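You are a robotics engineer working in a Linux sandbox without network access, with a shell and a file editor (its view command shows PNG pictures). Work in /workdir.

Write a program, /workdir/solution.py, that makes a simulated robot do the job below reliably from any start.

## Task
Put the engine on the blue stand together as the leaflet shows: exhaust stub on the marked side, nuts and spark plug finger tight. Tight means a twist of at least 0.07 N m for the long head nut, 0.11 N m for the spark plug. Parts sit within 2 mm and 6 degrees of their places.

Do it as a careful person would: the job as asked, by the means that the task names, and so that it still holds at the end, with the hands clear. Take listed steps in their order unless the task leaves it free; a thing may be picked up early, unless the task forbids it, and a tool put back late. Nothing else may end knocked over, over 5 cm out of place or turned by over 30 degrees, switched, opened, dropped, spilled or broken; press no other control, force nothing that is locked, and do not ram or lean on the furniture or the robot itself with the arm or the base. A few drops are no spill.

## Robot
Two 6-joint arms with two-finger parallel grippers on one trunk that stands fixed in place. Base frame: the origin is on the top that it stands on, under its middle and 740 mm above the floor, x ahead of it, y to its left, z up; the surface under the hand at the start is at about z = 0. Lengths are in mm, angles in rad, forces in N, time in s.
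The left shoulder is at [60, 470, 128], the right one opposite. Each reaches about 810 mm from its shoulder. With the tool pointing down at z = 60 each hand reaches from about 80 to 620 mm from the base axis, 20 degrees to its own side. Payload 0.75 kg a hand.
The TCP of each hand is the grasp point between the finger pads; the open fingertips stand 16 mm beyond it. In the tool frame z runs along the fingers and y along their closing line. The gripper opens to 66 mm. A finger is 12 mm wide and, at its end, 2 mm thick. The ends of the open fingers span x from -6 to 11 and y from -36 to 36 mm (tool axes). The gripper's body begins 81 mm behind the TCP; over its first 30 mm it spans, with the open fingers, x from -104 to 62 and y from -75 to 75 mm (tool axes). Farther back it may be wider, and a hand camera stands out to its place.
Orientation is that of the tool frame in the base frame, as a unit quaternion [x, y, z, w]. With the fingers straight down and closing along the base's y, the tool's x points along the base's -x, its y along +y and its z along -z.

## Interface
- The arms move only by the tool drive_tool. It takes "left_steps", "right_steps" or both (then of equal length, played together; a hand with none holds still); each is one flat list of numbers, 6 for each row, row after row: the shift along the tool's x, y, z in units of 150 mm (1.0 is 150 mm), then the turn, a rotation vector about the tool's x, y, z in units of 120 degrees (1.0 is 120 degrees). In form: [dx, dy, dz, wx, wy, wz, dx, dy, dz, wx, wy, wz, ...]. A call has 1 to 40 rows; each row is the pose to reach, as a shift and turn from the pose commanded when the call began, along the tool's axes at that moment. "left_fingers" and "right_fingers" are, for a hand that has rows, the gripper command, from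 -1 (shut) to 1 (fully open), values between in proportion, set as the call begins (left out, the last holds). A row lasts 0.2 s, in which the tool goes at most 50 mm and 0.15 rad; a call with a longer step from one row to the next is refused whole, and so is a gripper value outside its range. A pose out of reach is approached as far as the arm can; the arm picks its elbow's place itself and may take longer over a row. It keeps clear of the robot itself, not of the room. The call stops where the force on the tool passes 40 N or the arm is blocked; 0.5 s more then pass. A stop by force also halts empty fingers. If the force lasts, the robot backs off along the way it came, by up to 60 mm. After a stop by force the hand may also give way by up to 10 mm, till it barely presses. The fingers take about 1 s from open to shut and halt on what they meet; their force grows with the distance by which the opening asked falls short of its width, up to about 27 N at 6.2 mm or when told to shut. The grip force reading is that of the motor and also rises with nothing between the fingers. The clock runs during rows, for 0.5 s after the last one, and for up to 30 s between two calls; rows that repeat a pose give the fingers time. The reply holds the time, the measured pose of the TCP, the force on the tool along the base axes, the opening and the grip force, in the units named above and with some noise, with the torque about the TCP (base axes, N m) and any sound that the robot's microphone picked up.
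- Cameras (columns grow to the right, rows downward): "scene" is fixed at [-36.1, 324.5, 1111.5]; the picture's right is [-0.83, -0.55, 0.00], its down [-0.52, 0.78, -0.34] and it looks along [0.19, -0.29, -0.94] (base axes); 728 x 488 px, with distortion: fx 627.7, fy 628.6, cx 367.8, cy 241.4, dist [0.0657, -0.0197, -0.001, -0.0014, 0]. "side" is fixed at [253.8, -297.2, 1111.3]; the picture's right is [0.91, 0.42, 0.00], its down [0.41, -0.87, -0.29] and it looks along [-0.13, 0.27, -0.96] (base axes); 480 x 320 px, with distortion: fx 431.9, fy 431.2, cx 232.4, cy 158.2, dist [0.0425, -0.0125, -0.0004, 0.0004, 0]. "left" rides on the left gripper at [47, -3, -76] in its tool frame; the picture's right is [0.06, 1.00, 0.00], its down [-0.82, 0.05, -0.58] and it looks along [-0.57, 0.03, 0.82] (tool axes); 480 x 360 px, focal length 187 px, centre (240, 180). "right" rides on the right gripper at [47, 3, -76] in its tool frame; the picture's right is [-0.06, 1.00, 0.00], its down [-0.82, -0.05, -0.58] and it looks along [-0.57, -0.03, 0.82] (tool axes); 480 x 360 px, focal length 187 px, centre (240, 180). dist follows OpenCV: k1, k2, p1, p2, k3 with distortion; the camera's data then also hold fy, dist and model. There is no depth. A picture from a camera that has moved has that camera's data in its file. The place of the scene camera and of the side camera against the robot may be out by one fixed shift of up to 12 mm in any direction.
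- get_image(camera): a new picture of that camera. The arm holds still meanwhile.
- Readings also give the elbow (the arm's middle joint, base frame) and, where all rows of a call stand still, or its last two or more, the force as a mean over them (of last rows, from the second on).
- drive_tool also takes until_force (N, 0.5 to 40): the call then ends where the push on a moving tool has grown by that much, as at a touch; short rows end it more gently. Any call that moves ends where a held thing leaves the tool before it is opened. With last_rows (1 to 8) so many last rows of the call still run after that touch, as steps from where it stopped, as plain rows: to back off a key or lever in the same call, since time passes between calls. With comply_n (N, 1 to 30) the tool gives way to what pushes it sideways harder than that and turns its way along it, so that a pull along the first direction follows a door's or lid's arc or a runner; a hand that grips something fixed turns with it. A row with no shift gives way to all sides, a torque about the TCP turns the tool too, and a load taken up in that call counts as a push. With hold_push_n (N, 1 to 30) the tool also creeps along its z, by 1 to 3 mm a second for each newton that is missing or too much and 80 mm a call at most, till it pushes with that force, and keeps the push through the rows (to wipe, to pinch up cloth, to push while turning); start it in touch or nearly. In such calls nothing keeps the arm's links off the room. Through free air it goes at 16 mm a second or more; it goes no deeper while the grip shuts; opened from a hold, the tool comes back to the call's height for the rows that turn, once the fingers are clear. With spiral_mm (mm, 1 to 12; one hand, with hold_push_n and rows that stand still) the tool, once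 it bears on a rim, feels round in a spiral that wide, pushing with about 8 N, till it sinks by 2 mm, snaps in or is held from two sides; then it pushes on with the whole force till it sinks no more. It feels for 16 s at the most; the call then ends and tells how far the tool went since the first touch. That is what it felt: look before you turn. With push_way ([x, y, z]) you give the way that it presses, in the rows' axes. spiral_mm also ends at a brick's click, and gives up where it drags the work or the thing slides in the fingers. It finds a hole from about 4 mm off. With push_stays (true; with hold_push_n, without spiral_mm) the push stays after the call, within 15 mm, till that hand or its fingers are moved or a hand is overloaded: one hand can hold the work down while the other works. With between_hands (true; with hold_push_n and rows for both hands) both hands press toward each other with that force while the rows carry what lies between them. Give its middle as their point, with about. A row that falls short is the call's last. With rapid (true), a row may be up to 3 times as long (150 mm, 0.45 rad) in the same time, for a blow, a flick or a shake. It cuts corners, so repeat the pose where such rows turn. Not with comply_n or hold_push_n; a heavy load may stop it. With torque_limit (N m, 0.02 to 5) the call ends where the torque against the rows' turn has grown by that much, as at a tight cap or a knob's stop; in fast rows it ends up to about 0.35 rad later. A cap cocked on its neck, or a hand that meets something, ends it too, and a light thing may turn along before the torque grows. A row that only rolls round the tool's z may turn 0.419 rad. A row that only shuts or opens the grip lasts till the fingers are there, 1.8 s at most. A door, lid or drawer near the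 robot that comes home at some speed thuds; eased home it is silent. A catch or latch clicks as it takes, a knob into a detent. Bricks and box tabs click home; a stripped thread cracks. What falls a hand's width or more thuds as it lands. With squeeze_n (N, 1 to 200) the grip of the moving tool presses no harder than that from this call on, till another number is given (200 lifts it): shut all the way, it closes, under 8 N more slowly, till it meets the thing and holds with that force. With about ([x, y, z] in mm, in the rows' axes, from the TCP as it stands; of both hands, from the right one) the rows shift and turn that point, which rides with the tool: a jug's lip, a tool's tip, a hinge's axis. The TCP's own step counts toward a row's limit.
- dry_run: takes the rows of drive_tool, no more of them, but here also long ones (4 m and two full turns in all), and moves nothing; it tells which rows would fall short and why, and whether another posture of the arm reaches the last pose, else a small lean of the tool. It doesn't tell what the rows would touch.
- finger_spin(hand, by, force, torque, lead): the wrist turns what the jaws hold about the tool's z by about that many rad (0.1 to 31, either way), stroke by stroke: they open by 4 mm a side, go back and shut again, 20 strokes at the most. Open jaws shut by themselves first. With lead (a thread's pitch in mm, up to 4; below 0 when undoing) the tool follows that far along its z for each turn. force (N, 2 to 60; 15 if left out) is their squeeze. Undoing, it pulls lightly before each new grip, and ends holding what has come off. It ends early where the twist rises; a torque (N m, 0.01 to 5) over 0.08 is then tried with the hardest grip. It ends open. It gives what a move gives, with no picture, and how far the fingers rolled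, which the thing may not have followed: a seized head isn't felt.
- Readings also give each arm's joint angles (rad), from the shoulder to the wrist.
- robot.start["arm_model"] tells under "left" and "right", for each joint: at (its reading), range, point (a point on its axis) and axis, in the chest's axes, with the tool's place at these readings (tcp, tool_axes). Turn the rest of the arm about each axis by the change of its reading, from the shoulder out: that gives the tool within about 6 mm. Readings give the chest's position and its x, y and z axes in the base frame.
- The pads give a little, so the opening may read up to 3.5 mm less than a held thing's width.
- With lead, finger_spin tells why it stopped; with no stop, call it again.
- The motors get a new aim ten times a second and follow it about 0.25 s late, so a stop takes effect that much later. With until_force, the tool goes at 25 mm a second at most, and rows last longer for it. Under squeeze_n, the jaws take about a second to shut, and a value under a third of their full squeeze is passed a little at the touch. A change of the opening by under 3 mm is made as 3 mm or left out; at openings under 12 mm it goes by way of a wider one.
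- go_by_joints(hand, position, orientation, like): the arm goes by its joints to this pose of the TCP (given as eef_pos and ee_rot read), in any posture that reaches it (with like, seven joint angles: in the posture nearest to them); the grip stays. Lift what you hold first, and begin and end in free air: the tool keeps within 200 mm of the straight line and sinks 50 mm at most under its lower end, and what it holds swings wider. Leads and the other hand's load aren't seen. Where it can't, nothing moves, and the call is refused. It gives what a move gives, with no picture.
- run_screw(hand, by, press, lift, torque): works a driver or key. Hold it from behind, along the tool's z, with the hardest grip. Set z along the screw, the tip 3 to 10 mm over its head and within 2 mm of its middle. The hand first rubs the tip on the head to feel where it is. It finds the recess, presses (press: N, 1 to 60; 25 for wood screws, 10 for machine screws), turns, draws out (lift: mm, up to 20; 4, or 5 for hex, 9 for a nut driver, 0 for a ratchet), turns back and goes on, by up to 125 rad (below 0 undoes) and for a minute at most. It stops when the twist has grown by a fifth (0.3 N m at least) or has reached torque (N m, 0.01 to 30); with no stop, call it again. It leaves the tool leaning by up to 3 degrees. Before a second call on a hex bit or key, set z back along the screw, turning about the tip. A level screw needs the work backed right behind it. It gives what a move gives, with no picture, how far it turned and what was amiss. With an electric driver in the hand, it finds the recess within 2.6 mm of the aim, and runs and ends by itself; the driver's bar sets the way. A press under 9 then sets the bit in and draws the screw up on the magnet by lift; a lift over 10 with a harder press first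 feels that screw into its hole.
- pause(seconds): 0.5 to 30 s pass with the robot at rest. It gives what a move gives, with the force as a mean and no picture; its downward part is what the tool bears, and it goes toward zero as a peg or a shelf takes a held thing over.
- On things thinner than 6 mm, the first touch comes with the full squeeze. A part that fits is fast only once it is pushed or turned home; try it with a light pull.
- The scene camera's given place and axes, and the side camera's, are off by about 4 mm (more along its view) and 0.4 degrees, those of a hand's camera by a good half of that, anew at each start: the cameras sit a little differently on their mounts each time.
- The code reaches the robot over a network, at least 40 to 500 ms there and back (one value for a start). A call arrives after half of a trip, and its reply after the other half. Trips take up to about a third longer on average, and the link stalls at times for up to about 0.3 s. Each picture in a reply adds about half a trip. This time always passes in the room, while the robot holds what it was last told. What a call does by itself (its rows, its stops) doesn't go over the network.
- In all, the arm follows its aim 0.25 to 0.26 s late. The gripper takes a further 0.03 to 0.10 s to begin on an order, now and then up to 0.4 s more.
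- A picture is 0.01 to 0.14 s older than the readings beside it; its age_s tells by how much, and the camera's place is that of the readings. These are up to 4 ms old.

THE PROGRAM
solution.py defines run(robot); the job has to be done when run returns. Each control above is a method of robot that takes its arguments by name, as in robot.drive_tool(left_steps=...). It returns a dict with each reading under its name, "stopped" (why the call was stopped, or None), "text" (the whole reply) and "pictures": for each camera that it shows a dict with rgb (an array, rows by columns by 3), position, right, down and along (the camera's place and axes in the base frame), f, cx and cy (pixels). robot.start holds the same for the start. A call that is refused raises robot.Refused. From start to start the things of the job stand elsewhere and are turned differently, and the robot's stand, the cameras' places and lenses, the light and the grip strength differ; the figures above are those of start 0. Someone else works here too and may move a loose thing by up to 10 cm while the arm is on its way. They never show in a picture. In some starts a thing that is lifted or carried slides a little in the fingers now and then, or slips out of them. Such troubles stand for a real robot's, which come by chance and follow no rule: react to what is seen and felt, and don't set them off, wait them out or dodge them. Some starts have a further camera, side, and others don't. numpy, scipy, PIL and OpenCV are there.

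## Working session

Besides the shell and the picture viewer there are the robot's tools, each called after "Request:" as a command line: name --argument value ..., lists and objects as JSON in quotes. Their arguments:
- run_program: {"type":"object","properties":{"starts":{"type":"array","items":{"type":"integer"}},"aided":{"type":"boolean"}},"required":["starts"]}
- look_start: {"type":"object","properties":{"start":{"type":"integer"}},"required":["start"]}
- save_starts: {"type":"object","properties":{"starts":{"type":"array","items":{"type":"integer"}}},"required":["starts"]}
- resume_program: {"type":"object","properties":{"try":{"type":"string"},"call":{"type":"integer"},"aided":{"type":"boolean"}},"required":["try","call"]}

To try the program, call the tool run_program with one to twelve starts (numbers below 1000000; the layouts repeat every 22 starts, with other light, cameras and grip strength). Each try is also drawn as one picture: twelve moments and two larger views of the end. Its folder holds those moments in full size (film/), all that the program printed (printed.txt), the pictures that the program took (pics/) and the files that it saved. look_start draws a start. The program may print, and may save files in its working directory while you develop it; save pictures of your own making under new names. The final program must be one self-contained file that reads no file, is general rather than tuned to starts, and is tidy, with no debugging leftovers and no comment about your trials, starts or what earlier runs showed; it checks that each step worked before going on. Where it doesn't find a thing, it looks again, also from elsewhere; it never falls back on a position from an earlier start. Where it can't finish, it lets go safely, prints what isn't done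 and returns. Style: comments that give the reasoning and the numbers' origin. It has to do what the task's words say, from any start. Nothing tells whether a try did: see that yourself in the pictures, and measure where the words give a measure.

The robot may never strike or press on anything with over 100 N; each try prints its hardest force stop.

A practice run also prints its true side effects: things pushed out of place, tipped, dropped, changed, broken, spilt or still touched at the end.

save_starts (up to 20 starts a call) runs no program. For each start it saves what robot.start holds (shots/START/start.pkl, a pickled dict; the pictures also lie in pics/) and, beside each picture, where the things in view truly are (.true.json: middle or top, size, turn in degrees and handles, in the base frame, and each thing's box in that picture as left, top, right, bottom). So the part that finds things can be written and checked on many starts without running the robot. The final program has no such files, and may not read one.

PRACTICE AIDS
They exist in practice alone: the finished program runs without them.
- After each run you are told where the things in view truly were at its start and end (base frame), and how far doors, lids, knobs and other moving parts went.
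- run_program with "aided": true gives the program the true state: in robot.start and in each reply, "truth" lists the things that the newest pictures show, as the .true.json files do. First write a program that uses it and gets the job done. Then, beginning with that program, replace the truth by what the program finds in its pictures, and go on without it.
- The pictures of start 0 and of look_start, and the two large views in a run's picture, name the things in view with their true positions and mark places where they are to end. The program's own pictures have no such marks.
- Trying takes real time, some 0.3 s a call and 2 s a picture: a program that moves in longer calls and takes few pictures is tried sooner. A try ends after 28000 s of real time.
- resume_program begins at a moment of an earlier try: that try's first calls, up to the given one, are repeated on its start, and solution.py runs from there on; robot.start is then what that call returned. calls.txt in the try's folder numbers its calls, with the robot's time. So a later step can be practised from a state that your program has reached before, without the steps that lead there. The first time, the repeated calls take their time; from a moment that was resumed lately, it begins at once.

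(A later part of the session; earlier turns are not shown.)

```bash
cd /workdir; cat dev/show.py dev/chaos.py; cat src/50_world.py
```

```text
"""show.py run call call ... : overlays of the looks"""
from dbg import *
globals().update(load())
def world_of(rec,after=True):
    class R: start=pickle.load(open('/workdir/shots/0/start.pkl','rb'))
    W=World({s:Arm(R,s) for s in SIDES}); st=rec['before']
    for k in('parent','value','slot','last_q'): setattr(W,k,dict(st[k]))
    W.cov=st['cov'].astype(float)
    for s,a in W.arms.items(): vars(a).update(st['arms'][s])
    if after: W.value,W.parent=map(dict,rec['after'])
    return W
def view_of(rec):
    return View(dict(rgb=cv2.imdecode(rec['png'],1) if 'png' in rec else rgb_of(rec),f=rec['focal'][0],fy=rec['focal'][1],cx=rec['centre'][0]+.5,cy=rec['centre'][1]+.5,dist=rec['dist'],position=[0,0,0],right=[1,0,0],down=[0,1,0],along=[0,0,1]))
def rgb_of(rec):
    cam=rec['camera'].split()[0]
    fs=sorted(glob.glob('%s/pics/*_%s.png'%(rec['dir'],cam)),key=lambda f:int(os.path.basename(f).split('_')[0]))
    for f in sorted(fs,key=lambda f:abs(int(os.path.basename(f).split('_')[0])-rec['call'])):
        if f not in SUMS: SUMS[f]=int(cv2.imread(f).sum())
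        if SUMS[f]==rec['sum']: return cv2.imread(f)[:,:,::-1].copy()
    return np.full((360,480,3),100,np.uint8)
SUMS={}
def looks(run):
    d=glob.glob("/workdir/runs/%03d_*%s"%(int(str(run).split("/")[0]),"start"+run.split("/")[1] if "/" in str(run) else ""))[0]; f=open(d+'/looks.pkl','rb'); out=[]
    while True:
        try: r=pickle.load(f)
        except EOFError: return out
        if isinstance(r,list): return r
        r['dir']=d; out.append(r)
if __name__=='__main__':
    L=looks(sys.argv[1]); ims=[]; box=eval(os.environ.get('BOX','(140,40,340,240)')); size=int(os.environ.get('SZ',480)); raw=os.environ.get('RAW')
    for rec in L:
        if len(sys.argv)==2 or str(rec['call']) in sys.argv[2:]:
            W=world_of(rec); v=view_of(rec); c=rec['camera']
            items=[(W.shape(n,o),inv(W.where(c))@W.where(n),W.covers(c,[n]+o)) for n,o,s in rec['seen'] if W.parent.get(n,1)]
            lab='%d '%rec['call']+' '.join('%s %.2f'%(n[:5],s) for n,o,s in rec['seen'][1:])
            if raw!='only': ims.append(overlay(v,items,box=box,size=size,label=lab))
            if raw: ims.append(overlay(v,[],box=box,size=size,label=lab))
    montage(ims,min(len(ims),1920//size))
# ---- self-made drops, to practise the recovery
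import re
START = int(re.search(r'start(\d+)', os.getcwd()).group(1))
CAP = 3600
DROPS = list(PLAN.get(START, []))
SKIP = START in PLAN
WORD = {'dowel': 'dowel sleeve', 'head': 'cylinder head', 'washer': 'head washer', 'nut': 'long head nut', 'plug': 'spark plug'}

def truth_of(name, near):
    for back, e in enumerate(TAP[0].log[::-1][:12]):
        ts = [t for t in e[3].get('truth') or [] if t['name'] == WORD.get(kind(name), kind(name))]
        if ts:
            t = min(ts, key=lambda t: math.dist(t['centre'][:2], near[:2]))
            return t['centre'], 'tilt', t['tilt'], 'yaw', t['yaw'], 'z', t.get('foot_top_z'), 'back', back

def believed(world, name):
    T = world.where(name)
    m = apply(T, body(kind(name))[1])
    return m, 'lean %.0f' % lean(T), 'truth', truth_of(name, m)

_carry = Fitting.carry
def carry(self):
    todo = next((d for d in DROPS if d[0] == self.part), None)
    if todo and not self.stray:
        DROPS.remove(todo)
        self.rise(); self.watch(.4, 2)
        rows = self.hand.room().route(self.arm.q, self.hand.reading(self.goal(self.plan.seat.hover)))
        k = max(1, int(round(todo[1] * len(rows))))
        self.arm.drive(rows[:k])
        if len(todo) > 2:
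            self.hand.slide(shift(*todo[2]) @ self.hand.tool())
        print('== chaos drop', self.name, todo, self.world.where(self.name)[:3, 3])
        self.arm.fingers(self.arm.width + 9); self.arm.fingers(0)
        JOB[0].failures[self.name] = 2
        raise Trouble('chaos')
    return _carry(self)
Fitting.carry = carry
JOB = [None]

_find = Job.find
def find(self, name):
    near = self.lost.get(name, (0, 0))
    try:
        _find(self, name)
        print('== found', name, self.world.parent[name], *believed(self.world, name), 'call', TAP[0].calls)
    except Trouble:
        for h in self.hands.values():
            h.go_home()
        TAP[0].get_image(camera='scene')
        print('== not found', name, truth_of(name, near), 'call', TAP[0].calls)
        raise
Job.find = find

_inspect = Scout.inspect
def inspect(self, name, spot):
    r = _inspect(self, name, spot)
    print('== inspected', name, r, *(believed(self.world, name) if r else (spot, truth_of(name, spot))), 'call', TAP[0].calls)
    return r
Scout.inspect = inspect

_take = Fitting.take
def take(self):
    _take(self)
    print('== taken', self.name, 'pinch', self.pinch, *believed(self.world, self.name), 'call', TAP[0].calls)
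Fitting.take = take

_lay = Fitting.lay_down
def lay_down(self):
    self.hand.snap()
    print('== risen', self.name, self.arm.width, *believed(self.world, self.name), 'call', TAP[0].calls)
    self.hand.go(self.goal(self.plan.seat.hover))
    self.hand.snap()
    print('== hovering', self.name, self.arm.width, *believed(self.world, self.name), 'call', TAP[0].calls)
    _lay(self)
Fitting.lay_down = lay_down

if SKIP:
    def screw(self, seat):
        self.tight.add(seat)
    Job.screw = screw

_work = Job.work
def work(self):
    JOB[0] = self
    if SKIP:
        last = max([i for i, step in enumerate(STEPS) if any(d[0] == step[0].kind for d in PLAN[START])], default=8)
        for i, step in enumerate(STEPS):
            for seat in step[i <= last and any(d[0] == step[0].kind for d in PLAN[START]):]:
                self.fitted.setdefault(seat, 'phantom')
    for _ in range(6):
        _work(self)
        task = next(self.tasks(), None)
        if task is None:
            return
        what = task[2]
        part = what.kind if isinstance(what, Seat) else kind(what) if isinstance(what, str) else None
        if part not in GRIPS or part in STANDING:
            return
        seat = next(s for s in SEATS if s.kind == part and s not in self.fitted)
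        name = what if isinstance(what, str) else next((n for n in self.world.things() if kind(n) == part and is_stray(self.world, n)), None)
        print('== chaos gives up', name, 'call', TAP[0].calls)
        if name is None:
            return
        self.lost.pop(name, None); self.world.forget(name); self.fitted[seat] = name
        self.failures.clear()
Job.work = work


# ------------------------------------------------------------------ what is where

# The hand cameras in the tool frame: the mean of their given places over many pictures.
MOUNTS = {'left': twist([47.2, -2.8, -75.85, -.4896, -.4626, 1.4591]),
          'right': twist([47.2, 2.8, -75.85, -.4684, -.4975, 1.5748])}
# How far the joints stray from reading + offset (degrees): what a fit of many hand pictures leaves over.
PLAY = np.array([.06, .08, .08, .15, .15, .15])


def kind(name):
    return name.rstrip(' 0123456789')


class World:
    """One Kalman filter over all that is uncertain, fed with pictures.

    The readings miss the hand by several degrees, but by nearly constant
    offsets of the joints. So the filter holds these offsets, a small play that
    changes as the arm moves, the cameras' mounts, and the pose of each thing
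    on what carries it: the bench, another thing or a hand.
    """

    def __init__(self, arms):
        self.arms = arms
        self.parent, self.value, self.slot = {}, {}, {}
        self.cov = np.zeros((0, 0))
        self.last_q = {side: arm.q for side, arm in arms.items()}
        for side in arms:
            self.put(side + ' offset', None, np.zeros(6), [.6, .6, .6, 2.6, 2.6, 2.6])
            self.put(side + ' play', None, np.zeros(6), PLAY)
            self.put(side + ' camera', side, MOUNTS[side], spread((1.2, 1.2, 4), .25))

    def put(self, name, parent, value, sigma):
        """Start an estimate anew."""
        if name not in self.slot:
            self.slot[name] = slice(len(self.cov), len(self.cov) + 6)
            self.cov = np.pad(self.cov, (0, 6))
        self.parent[name], self.value[name] = parent, value
        self.cov[self.slot[name]] = self.cov[:, self.slot[name]] = 0
        self.loosen(name, sigma)

    def loosen(self, name, sigma):
        ways = sigma if np.ndim(sigma) == 2 else np.diag(sigma)
        self.cov[self.slot[name], self.slot[name]] += ways @ ways.T

    def hand_over(self, name, parent, sigma):
        self.put(name, parent, inv(self.where(parent)) @ self.where(name), sigma)

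    def forget(self, name):
        self.parent[name] = None

    def follow(self):
        """The play is renewed within about 15 degrees of a joint's travel."""
        for side, arm in self.arms.items():
            keep, s = math.exp(-.02 - abs(arm.q - self.last_q[side]).max() / 15), self.slot[side + ' play']
            self.value[side + ' play'] = self.value[side + ' play'] * keep
            self.cov[s] *= keep
            self.cov[:, s] *= keep
            self.loosen(side + ' play', PLAY * math.sqrt(1 - keep ** 2))
            self.last_q[side] = arm.q

    def error(self, side):
        return self.value[side + ' offset'] + self.value[side + ' play']

    def where(self, name):
        if name == 'bench':
            return np.eye(4)
        if name in SIDES:
            return links(name, self.arms[name].q + self.error(name))[1]
        return self.where(self.parent[name]) @ self.value[name]

    def reading_for(self, side, T):
        """What the joints read when the tool truly is at T."""
        return joints(side, T) - self.error(side)

    def chain(self, name):
        if name in SIDES:
            return [name + ' offset', name + ' play']
        return [] if name == 'bench' else [name] + self.chain(self.parent[name])

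    def known(self, name):
        return name == 'bench' or name in SIDES or bool(name) and self.known(self.parent.get(name))

    def things(self):
        return [name for name in self.parent if kind(name) in SHAPES and self.known(name)]

    def carried_by(self, name):
        return [n for n, parent in self.parent.items() if parent == name and kind(n) in SHAPES]

    def shape(self, name, others=()):
        """The shape of a thing or gripper in its own frame, joined with some that it carries."""
        own = gripper_shape(self.arms[name].width) if name in SIDES else SHAPES[kind(name)]
        if name in TUMBLED and self.known(name) and lean(self.where(name)) > 30:
            own = TUMBLED[name]
        whole = Shape(brass=own.brass).join(own)
        for other in others:
            whole.join(SHAPES[kind(other)], self.value[other])
        return whole

    def covers(self, camera, skip):
        """The solids that may hide something, in the camera's frame."""
        back = inv(self.where(camera))
        solids = robot_shape().placed(back)
        for name in set(self.things() + list(SIDES)) - set(skip):
            solids += self.shape(name).placed(back @ self.where(name))
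        return solids

    def landmarks(self):
        """What is fixed or fitted, and large enough to tell where a hand is."""
        return ['crankcase'] + [name for name in ('cylinder', 'head') if self.parent.get(name) == 'crankcase']

    def height(self, name, points):
        """How far the lowest of some points lies over what is beneath it, the named thing aside."""
        solids, lows = self.covers('bench', [name, *SIDES]), []
        for x, y, z in points:
            # Start 4 mm up, since a point may be believed a little too deep.
            under = depth(np.array([(0, 0, -1.)]), [planes @ shift(x, y, z + 4) for planes in solids])[0]
            lows.append(min(z, under - 4))
        return min(lows)

    def nudge(self, name, step):
        old = self.value[name]
        self.value[name] = old + step if old.ndim == 1 else old @ twist(step)
        return old

    def expect(self, camera, name):
        """A thing's pose in a camera, and its derivative by the filter's state."""
        T = inv(self.where(camera)) @ self.where(name)
        H = np.zeros((6, len(self.cov)))
        for key in set(self.chain(camera)) ^ set(self.chain(name)):
            for k, step in enumerate(np.eye(6) * 1e-5):
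                old = self.nudge(key, step)
                H[:, self.slot[key].start + k] = untwist(inv(T) @ inv(self.where(camera)) @ self.where(name)) / 1e-5
                self.value[key] = old
        return T, H

    def see(self, view, camera, name, others=(), least=.4, jump=None):
        """Look for a thing (as one with others) where it should be, and take in what shows.

        Gives the share of its edges that were found; under least, nothing is taken in.
        jump is the spread of a larger move that the thing may have made.
        """
        shape, covers = self.shape(name, others), self.covers(camera, [name, *others])
        prior, H = self.expect(camera, name)

        def fit():
            # The last term stands for the errors of the shape itself, which more pictures don't remove.
            cov = H @ self.cov @ H.T + np.diag(spread(.1, .1) ** 2)
            return (*view.find(shape, prior, cov, covers), cov)

        T, share, info, cov = fit()
        if jump is not None and share < .55:
            before = self.cov.copy()
            self.loosen(name, jump)
            # Mere freedom gains up to 0.1 on other things' edges; a true jump gains 0.2 or more.
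            if (wide := fit())[1] > max(least + .05, share + .15):
                T, share, info, cov = wide
            else:
                self.cov = before
        if share >= least:
            gain = self.cov @ H.T @ np.linalg.inv(cov)
            step = gain @ untwist(inv(prior) @ T)
            for key, s in self.slot.items():
                self.nudge(key, step[s])
            self.cov -= gain @ (cov - np.linalg.inv(info)) @ gain.T
            self.cov = (self.cov + self.cov.T) / 2
        return share


# The bench stands in a corner of the room, and the robot may stand at its very end: keep 10 mm off the
# nearest that the walls can then be.
RIGHT_WALL, BACK_WALL = -578., 570.


class Room:
    """The room for one arm to move in, as the world is believed to be now."""

    def __init__(self, world, side, width, skip=(), laden=True):
        self.world, self.side = world, side
        self.hand = camera_shape().join(gripper_shape(width))
        held = world.carried_by(side)
        self.laden = laden and bool(held)
        for name in held if laden else ():
            self.hand.join(SHAPES[kind(name)], world.value[name])
        self.hand_solids = stacked(self.hand.solids)
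        scene = Shape().join(robot_shape())
        for name in set(world.things() + list(SIDES)) - {side, *held, *skip}:
            scene.join(world.shape(name), world.where(name))
        self.solids, self.skin = stacked(scene.solids), scene.skin

    def around(self, T):
        """Clearance of the gripper, and what it holds, at the true tool pose T."""
        middle = apply(T, (0, 0, -80))
        solids = self.solids[(self.solids @ np.r_[middle, 1]).max(1) < 200]
        near = self.skin[np.linalg.norm(self.skin - middle, axis=1) < 200]
        own = apply(T, self.hand.skin)
        walls = min(own[:, 2].min(), own[:, 1].min() - RIGHT_WALL, BACK_WALL - own[:, 0].max())
        return min(walls, distance(own, solids), distance(apply(inv(T), near), self.hand_solids))

    def at(self, q):
        """Clearance of the hand, the forearm (30 mm from its axis) and the upper arm's knee at joint readings q."""
        q = q + self.world.error(self.side)
        elbow, tool = links(self.side, q)
        forearm = apply(elbow, np.linspace((0, 0, 0), (FOREARM, 0, 0), 10))
        knee = apply(elbow @ turn('y', 90 - q[2]), (-60, 0, 0))
        # The knee is 70 mm wide and stands out by 15 mm. A third of the usual margins will do for it.
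        corner = knee[1] - 35 * abs(math.cos(math.radians(q[0]))) - 15 * abs(math.sin(math.radians(q[0])))
        return min(self.around(tool), distance(forearm, self.solids) - 30, 3 * (corner - RIGHT_WALL))

    def route(self, a, b, margin=22.):
        """Rows from a to b that keep the margin (near the ends, what can be had there), or None.

        Straight lines in joint angles never pass a limit. Detours lift the arm at shoulder or elbow.
        """
        ends = [(links(self.side, q)[1], self.at(q)) for q in (a, b)]

        def clear(path):
            for q in paced(self.side, path, 14, 5):
                T = links(self.side, q)[1]
                if self.at(q) < min([margin] + [min(room, .6 * room) - .5 + .1 * gap(T, end)[0] for end, room in ends]):
                    return False
            return True

        def lifted(q, mm):
            up = joints(self.side, shift(0, 0, mm) @ links(self.side, q)[1])
            return np.clip(up if slack(up) > 0 else q - np.array([0, mm / 8, 0, 0, 0, 0]), LOWEST, HIGHEST)

        def cost(path):
            """The joints' travel and, since a load may slip, the height that it would fall from."""
            travel = np.abs(np.diff(path, axis=0) * (2, 2, 2, 1, 1, 1)).max(1).sum()
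            return travel + (np.mean([links(self.side, q)[1][2, 3] for q in paced(self.side, path)]) if self.laden else 0)

        chance = np.random.default_rng(0)
        lifts = (0, 20, 45, 75, 110, 150, 200, 280)
        paths = [[a, b]] + [[a, lifted(a, i), lifted(b, j), b] for i in lifts for j in lifts]
        for _ in range(150):
            up, down = lifted(a, chance.uniform(0, 150)), lifted(b, chance.uniform(0, 150))
            between = (up + down) / 2 + chance.normal((-10, -10, -10, 0, 0, 0), (15, 15, 15, 15, 15, 40))
            paths.append([a, up, np.clip(between, LOWEST, HIGHEST), down, b])
        paths.sort(key=cost)
        return next((paced(self.side, path) for path in paths if clear(path)), None)
```

```bash
cd /workdir; grep -n "== risen\|== hover\|no free way" runs/035_start*/log.txt | cut -c1-220 | head -60
```

```text
runs/035_start201/log.txt:110:== risen cylinder 45.1 [102.15 308.9   89.43] lean 160 truth ([95.0, 304.0, 88.0], 'tilt', 161, 'yaw', 106.0, 'z', [35.0, 142.0], 'back', 0) call 61
runs/035_start201/log.txt:112:== hovering cylinder 45.1 [408.51   1.03  78.45] lean 119 truth ([402.0, 0.0, 76.0], 'tilt', 121, 'yaw', -91.0, 'z', [26.0, 127.0], 'back', 0) call 64
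runs/035_start201/log.txt:212:== risen cylinder 45.1 [457.69  40.17  68.59] lean 178 truth ([453.0, 41.0, 68.0], 'tilt', 179, 'yaw', -89.0, 'z', [28.0, 109.0], 'back', 0) call 123
runs/035_start201/log.txt:214:== hovering cylinder 45.1 [ 469.83 -116.53   80.07] lean 119 truth ([466.0, -117.0, 79.0], 'tilt', 118, 'yaw', -91.0, 'z', [30.0, 129.0], 'back', 0) call 125
runs/035_start201/log.txt:248:== risen cylinder 25.6 [465.14 -98.28  62.7 ] lean 89 truth ([462.0, -97.0, 49.0], 'tilt', 72, 'yaw', 83.0, 'z', [2.0, 97.0], 'back', 0) call 154
runs/035_start201/log.txt:250:== hovering cylinder 25.6 [464.94 -58.96  74.03] lean 1 truth ([474.0, -66.0, 72.0], 'tilt', 16, 'yaw', 150.0, 'z', [24.0, 121.0], 'back', 0) call 157
runs/035_start202/log.txt:116:== risen cylinder 45.1 [323.62 375.5   78.51] lean 179 truth ([326.0, 374.0, 77.0], 'tilt', 180, 'yaw', -29.0, 'z', [38.0, 116.0], 'back', 0) call 63
runs/035_start202/log.txt:118:== hovering cylinder 45.1 [ 347.64 -237.62   91.8 ] lean 119 truth ([359.0, -237.0, 89.0], 'tilt', 119, 'yaw', -168.0, 'z', [21.0, 157.0], 'back', 0) call 66
runs/035_start202/log.txt:150:== risen cylinder 25.4 [ 356.41 -203.88   83.09] lean 89 truth ([357.0, -210.0, 84.0], 'tilt', 90, 'yaw', -163.0, 'z', [32.0, 135.0], 'back', 0) call 93
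runs/035_start202/log.txt:152:== hovering cylinder 25.4 [ 347.64 -183.02   78.37] lean 1 truth ([347.0, -186.0, 78.0], 'tilt', 1, 'yaw', 29.0, 'z', [39.0, 117.0], 'back', 0) call 96
runs/035_start202/log.txt:210:== risen cylinder 26.1 [ 342.69 -179.6    72.18] lean 8 truth ([340.0, -184.0, 74.0], 'tilt', 8, 'yaw', 28.0, 'z', [28.0, 119.0], 'back', 0) call 135
runs/035_start202/log.txt:212:== hovering cylinder 26.1 [ 347.22 -176.97   65.54] lean 1 truth ([346.0, -182.0, 66.0], 'tilt', 1, 'yaw', 30.0, 'z', [26.0, 106.0], 'back', 0) call 137
runs/035_start202/log.txt:338:== risen cylinder 26.2 [ 325.96 -268.61   72.46] lean 10 truth ([324.0, -272.0, 74.0], 'tilt', 10, 'yaw', 28.0, 'z', [27.0, 120.0], 'back', 0) call 209
runs/035_start202/log.txt:340:== hovering cylinder 26.2 [ 332.42 -265.91   67.38] lean 0 truth ([330.0, -270.0, 68.0], 'tilt', 0, 'yaw', 30.0, 'z', [28.0, 107.0], 'back', 0) call 211
runs/035_start202/log.txt:412:== risen cylinder 26.1 [ 326.46 -268.71   71.27] lean 10 truth ([325.0, -272.0, 73.0], 'tilt', 10, 'yaw', 30.0, 'z', [26.0, 119.0], 'back', 0) call 255
runs/035_start202/log.txt:414:== hovering cylinder 25.9 [ 332.58 -264.59   66.46] lean 0 truth ([330.0, -270.0, 67.0], 'tilt', 1, 'yaw', 31.0, 'z', [27.0, 107.0], 'back', 0) call 257
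runs/035_start202/log.txt:486:== risen cylinder 26.2 [ 325.81 -269.21   71.81] lean 9 truth ([324.0, -273.0, 73.0], 'tilt', 9, 'yaw', 29.0, 'z', [27.0, 119.0], 'back', 0) call 300
runs/035_start202/log.txt:488:== hovering cylinder 26.2 [ 333.35 -265.88   66.66] lean 0 truth ([331.0, -270.0, 67.0], 'tilt', 1, 'yaw', 31.0, 'z', [27.0, 106.0], 'back', 0) call 302
runs/035_start207/log.txt:177:== risen cylinder 25.5 [171.29 269.65  81.46] lean 75 truth ([161.0, 269.0, 54.0], 'tilt', 48, 'yaw', -90.0, 'z', [-6.0, 114.0], 'back', 0) call 95
runs/035_start209/log.txt:117:== risen cylinder 45.0 [351.39 433.47  79.33] lean 178 truth ([352.0, 433.0, 76.0], 'tilt', 179, 'yaw', -17.0, 'z', [36.0, 115.0], 'back', 0) call 65
runs/035_start209/log.txt:119:== hovering cylinder 45.0 [229.6  242.1   85.08] lean 119 truth ([231.0, 241.0, 82.0], 'tilt', 119, 'yaw', 90.0, 'z', [33.0, 132.0], 'back', 0) call 68
runs/035_start209/log.txt:150:== risen cylinder 25.6 [231.26 261.22  72.94] lean 90 truth ([231.0, 261.0, 51.0], 'tilt', 64, 'yaw', -83.0, 'z', [1.0, 101.0], 'back', 0) call 94
runs/035_start209/log.txt:152:== hovering cylinder 25.6 [228.63 244.16  74.19] lean 1 truth ([247.0, 232.0, 73.0], 'tilt', 24, 'yaw', -29.0, 'z', [21.0, 125.0], 'back', 0) call 98
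runs/035_start213/log.txt:110:== risen cylinder 45.1 [144.28 302.37  78.26] lean 179 truth ([149.0, 303.0, 77.0], 'tilt', 180, 'yaw', 152.0, 'z', [38.0, 116.0], 'back', 0) call 58
runs/035_start213/log.txt:112:== hovering cylinder 45.1 [410.11   3.63  96.86] lean 119 truth ([406.0, -1.0, 97.0], 'tilt', 118, 'yaw', -167.0, 'z', [29.0, 165.0], 'back', 0) call 63
runs/035_start213/log.txt:158:== risen cylinder 25.5 [383.42  10.74  77.03] lean 88 truth ([387.0, 10.0, 76.0], 'tilt', 89, 'yaw', -164.0, 'z', [24.0, 129.0], 'back', 0) call 94
runs/035_start213/log.txt:160:== hovering cylinder 25.5 [409.31   1.4   81.22] lean 1 truth ([413.0, 0.0, 81.0], 'tilt', 0, 'yaw', -30.0, 'z', [42.0, 121.0], 'back', 0) call 97
runs/035_start216/log.txt:134:== risen cylinder 26.7 [205.66 184.75  75.62] lean 69 truth ([208.0, 187.0, 64.0], 'tilt', 55, 'yaw', -143.0, 'z', [10.0, 118.0], 'back', 0) call 72
runs/035_start216/log.txt:136:== hovering cylinder 26.7 [ 408.18 -117.3    69.26] lean 2 truth ([416.0, -128.0, 67.0], 'tilt', 13, 'yaw', 118.0, 'z', [21.0, 113.0], 'back', 0) call 75
runs/035_start217/log.txt:206:== risen cylinder 25.4 [195.4  384.67  77.5 ] lean 0 truth ([196.0, 385.0, 76.0], 'tilt', 1, 'yaw', -9.0, 'z', [37.0, 116.0], 'back', 0) call 118
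runs/035_start217/log.txt:208:== hovering cylinder 25.4 [166.97 187.2   65.92] lean 0 truth ([166.0, 187.0, 65.0], 'tilt', 0, 'yaw', -82.0, 'z', [26.0, 104.0], 'back', 0) call 120
runs/035_start217/log.txt:299:== risen cylinder 26.4 [155.13   0.28 239.33] lean 4 truth ([156.0, -29.0, 248.0], 'tilt', 41, 'yaw', -89.0, 'z', [196.0, 301.0], 'back', 0) call 176
runs/035_start217/log.txt:359:== risen cylinder 45.0 [462.84  17.89  59.61] lean 91 truth ([464.0, 10.0, 47.0], 'tilt', 112, 'yaw', -120.0, 'z', [0.0, 95.0], 'back', 0) call 218
runs/035_start217/log.txt:360:Could not put on a cylinder: no free way for the right arm.
runs/035_start217/log.txt:361:== trouble Trouble('no free way for the right arm') call 218   File "solution.py", line 2835, in lay_down
runs/035_start217/log.txt:368:    raise Trouble(f'no free way for the {self.side} arm')
runs/035_start218/log.txt:109:== risen cylinder 45.1 [259.25 338.6   88.15] lean 155 truth ([260.0, 343.0, 88.0], 'tilt', 154, 'yaw', 121.0, 'z', [37.0, 139.0], 'back', 0) call 58
runs/035_start218/log.txt:110:Could not put on a cylinder: no free way for the left arm.
runs/035_start218/log.txt:111:== trouble Trouble('no free way for the left arm') call 58   File "solution.py", line 2835, in lay_down
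runs/035_start218/log.txt:118:    raise Trouble(f'no free way for the {self.side} arm')
runs/035_start218/log.txt:149:== risen cylinder 45.1 [247.68 334.96  88.34] lean 154 truth ([242.0, 341.0, 88.0], 'tilt', 154, 'yaw', 105.0, 'z', [37.0, 138.0], 'back', 0) call 84
runs/035_start218/log.txt:151:== hovering cylinder 45.1 [ 408.11 -240.07   79.22] lean 119 truth ([415.0, -232.0, 72.0], 'tilt', 119, 'yaw', 30.0, 'z', [8.0, 136.0], 'back', 0) call 87
runs/035_start218/log.txt:183:== risen cylinder 17.8 [ 399.79 -223.73   78.71] lean 101 truth ([406.0, -218.0, 76.0], 'tilt', 97, 'yaw', 30.0, 'z', [19.0, 134.0], 'back', 0) call 113
runs/035_start218/log.txt:185:== hovering cylinder 14.3 [ 404.92 -182.53   71.33] lean 1 truth ([435.0, -164.0, 77.0], 'tilt', 43, 'yaw', 120.0, 'z', [13.0, 141.0], 'back', 0) call 116
runs/035_start218/log.txt:222:== risen cylinder 25.3 [ 432.29 -168.49   78.24] lean 43 truth ([438.0, -167.0, 78.0], 'tilt', 43, 'yaw', 119.0, 'z', [15.0, 142.0], 'back', 0) call 144
runs/035_start218/log.txt:224:== hovering cylinder 25.3 [ 471.69 -178.69   84.13] lean 1 truth ([476.0, -175.0, 85.0], 'tilt', 2, 'yaw', 0.0, 'z', [45.0, 125.0], 'back', 0) call 148
runs/035_start218/log.txt:381:== risen cylinder 25.3 [ 470.64 -181.3    72.92] lean 1 truth ([474.0, -177.0, 74.0], 'tilt', 1, 'yaw', 0.0, 'z', [34.0, 113.0], 'back', 0) call 234
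runs/035_start218/log.txt:383:== hovering cylinder 25.3 [ 468.77 -181.31   76.77] lean 0 truth ([472.0, -177.0, 77.0], 'tilt', 1, 'yaw', -29.0, 'z', [38.0, 117.0], 'back', 0) call 236
```

```bash
cd /workdir; grep -h "^plan cylinder" runs/02[5-7]_*/log.txt runs/030_*/log.txt runs/02[5-7]_*/printed.txt 2>/dev/null | cut -c1-140 | head -50; cat dev/plans.py dev/off2.py | head -120
```

```text
plan cylinder left crankcase drop 0.0 merit 3.60 tilt -20
plan cylinder left crankcase drop 0.0 merit 3.60 tilt -20
plan cylinder left crankcase drop 0.0 merit 3.59 tilt -20
plan cylinder left crankcase drop 0.0 merit 3.60 tilt -20
plan cylinder left crankcase drop 0.0 merit 3.57 tilt -20
plan cylinder left crankcase drop 0.0 merit 3.63 tilt -20
plan cylinder left crankcase drop 0.0 merit 3.62 tilt -20
plan cylinder left crankcase drop 0.0 merit 3.62 tilt -20
plan cylinder right crankcase drop 0.0 merit 3.43 tilt -20
plan cylinder left crankcase drop 0.0 merit 3.63 tilt 15
plan cylinder left crankcase drop 0.0 merit 3.63 tilt 15
plan cylinder left crankcase drop 1.5 merit 3.20 tilt 35
plan cylinder left crankcase drop 1.5 merit 3.16 tilt -35
plan cylinder right crankcase drop 1.5 merit 2.54 tilt -35
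plan cylinder left crankcase drop 0.0 merit 3.63 tilt -20
plan cylinder right drop 0.0 merit 3.40 tilt -20
plan cylinder left drop 0.0 merit 3.60 tilt -20
plan cylinder left drop 0.0 merit 3.60 tilt -20
plan cylinder left drop 0.0 merit 3.67 tilt -15
plan cylinder left drop 0.0 merit 3.58 tilt -20
plan cylinder left drop 0.0 merit 3.58 tilt -20
plan cylinder left drop 0.0 merit 3.62 tilt -20
plan cylinder left drop 0.0 merit 3.62 tilt 15
plan cylinder left drop 0.0 merit 3.62 tilt -20
plan cylinder right drop 0.0 merit 3.43 tilt 25
plan cylinder left drop 0.0 merit 3.60 tilt -20
plan cylinder left drop 0.0 merit 3.60 tilt -20
plan cylinder left drop 0.0 merit 3.61 tilt -20
plan cylinder left drop 0.0 merit 3.59 tilt -20
plan cylinder left drop 0.0 merit 3.61 tilt -20
plan cylinder left drop 0.0 merit 3.60 tilt -20
plan cylinder left drop 0.0 merit 3.60 tilt 15
from dbg import *
import time,io,contextlib
globals().update(load())
SUR=pickle.load(open('/workdir/dev/surveys.pkl','rb'))
def job_of(i):
    class R: start=pickle.load(open(f'/workdir/shots/{i}/start.pkl','rb'))
    job=Job(R); S=SUR[i%22]
    for k in('parent','value','slot','cov'): setattr(job.world,k,S[k].copy())
    return job
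if __name__=='__main__':
  for i in map(int,sys.argv[1:]):
    t0=time.process_time(); job=job_of(i)
    W=job.world; line='%2d '%i+' '.join('MISSING '+n for n in STANDING if not W.known(n))
    for step in STEPS:
        for seat in step:
            waiting=[n for n in W.things() if kind(n)==seat.kind and W.parent[n]!='crankcase']
            P=max((p for h in job.hands.values() for n in waiting for g in GRIPS[seat.kind] for p in Planner(h,n,seat,g).plans()),key=lambda p:p.merit,default=None)
            if P is None: line+=' |%s NONE'%seat.kind[:6]; n=waiting[0]; W.put(n,'crankcase',seat.place,spread(1,1)); job.fitted[seat]=n; continue
            line+=' |%s %s %.1f t%.0f d%.0f'%(seat.kind[:1],P.hand.side[0],P.merit,math.degrees(math.asin(P.hold[2,0])),P.drop)
            W.put(P.name,'crankcase',shift(0,0,seat.loose)@P.place,spread(1,1)); job.fitted[seat]=P.name
            if seat.kind=='dowel':
                bv=P.hand.best_views(P.name); line+=' v%d'%len(bv)
        for seat in step:
            if seat.kind in THREADS:
                try:
                    s=Screwing(W,job.hands.values(),job.fitted[seat],seat); line+=' |S %s %.0f %d'%(s.hand.side[0],lean(s.slant),s.last-s.first)
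                except Trouble: line+=' |S NONE'
                W.put(job.fitted[seat],'crankcase',seat.place,spread(1,1))
    print(line,'%.0fs'%(time.process_time()-t0),flush=True)
# blind run through the whole flow: every look succeeds (or fails at random), parts are where believed
from off import *
import off,random
g=off.g; random.seed(int(sys.argv[2]) if len(sys.argv)>2 else 0); P=float(sys.argv[3]) if len(sys.argv)>3 else 0
real=g['World'].see
def see(self,view,camera,name,others=(),**kw):
    if g['TAP'][0].calls==0: return real(self,view,camera,name,others,**kw)
    return .1 if random.random()<P and g["TAP"][0].calls>30 and name not in STANDING else .8
g['World'].see=see
F=g['Fitting']; take=F.take; CUR=[0]
def t(self): CUR[0]=self.grip.width-1; return take(self)
F.take=t
dt=Fake.drive_tool
def drive_tool(s,**kw):
    for h in SIDES:
        if kw.get(h+'_fingers')==-1: kw[h+'_fingers']=CUR[0]/33-1
    r=dt(s,**kw) if not any(h+'_steps' in kw and not np.reshape(kw[h+'_steps'],(-1,6))[:,:5].any() and np.any(kw[h+'_steps']) for h in SIDES) else roll(s,**kw)
    return r
def roll(s,**kw):
    for h in SIDES:
        if h+'_steps' in kw:
            a=kw[h+'_steps'][-1]*120; s.cmd[h]=s.cmd[h]@turn('z',a); T=links(h,joints(h,s.cmd[h])+np.array([0,.7,.5,0,0,0]))[1]
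            s.r[h+'_eef_pos']=T[:3,3]; s.r[h+'_ee_rot']=Rotation.from_matrix(T[:3,:3]).as_quat()
    return dict(s.r,text='')
Fake.drive_tool=drive_tool
g['Screwing'].tighten=lambda self:(self.wedges and (self.square_up(),print('SQ',lean(self.slant),self.askew(),self.hand.tool()[2,1])),self.centre(pad=3.5),.2)[2]
os.makedirs('/tmp/off',exist_ok=True); os.chdir('/tmp/off'); g['run'](Fake(int(sys.argv[1])))
```

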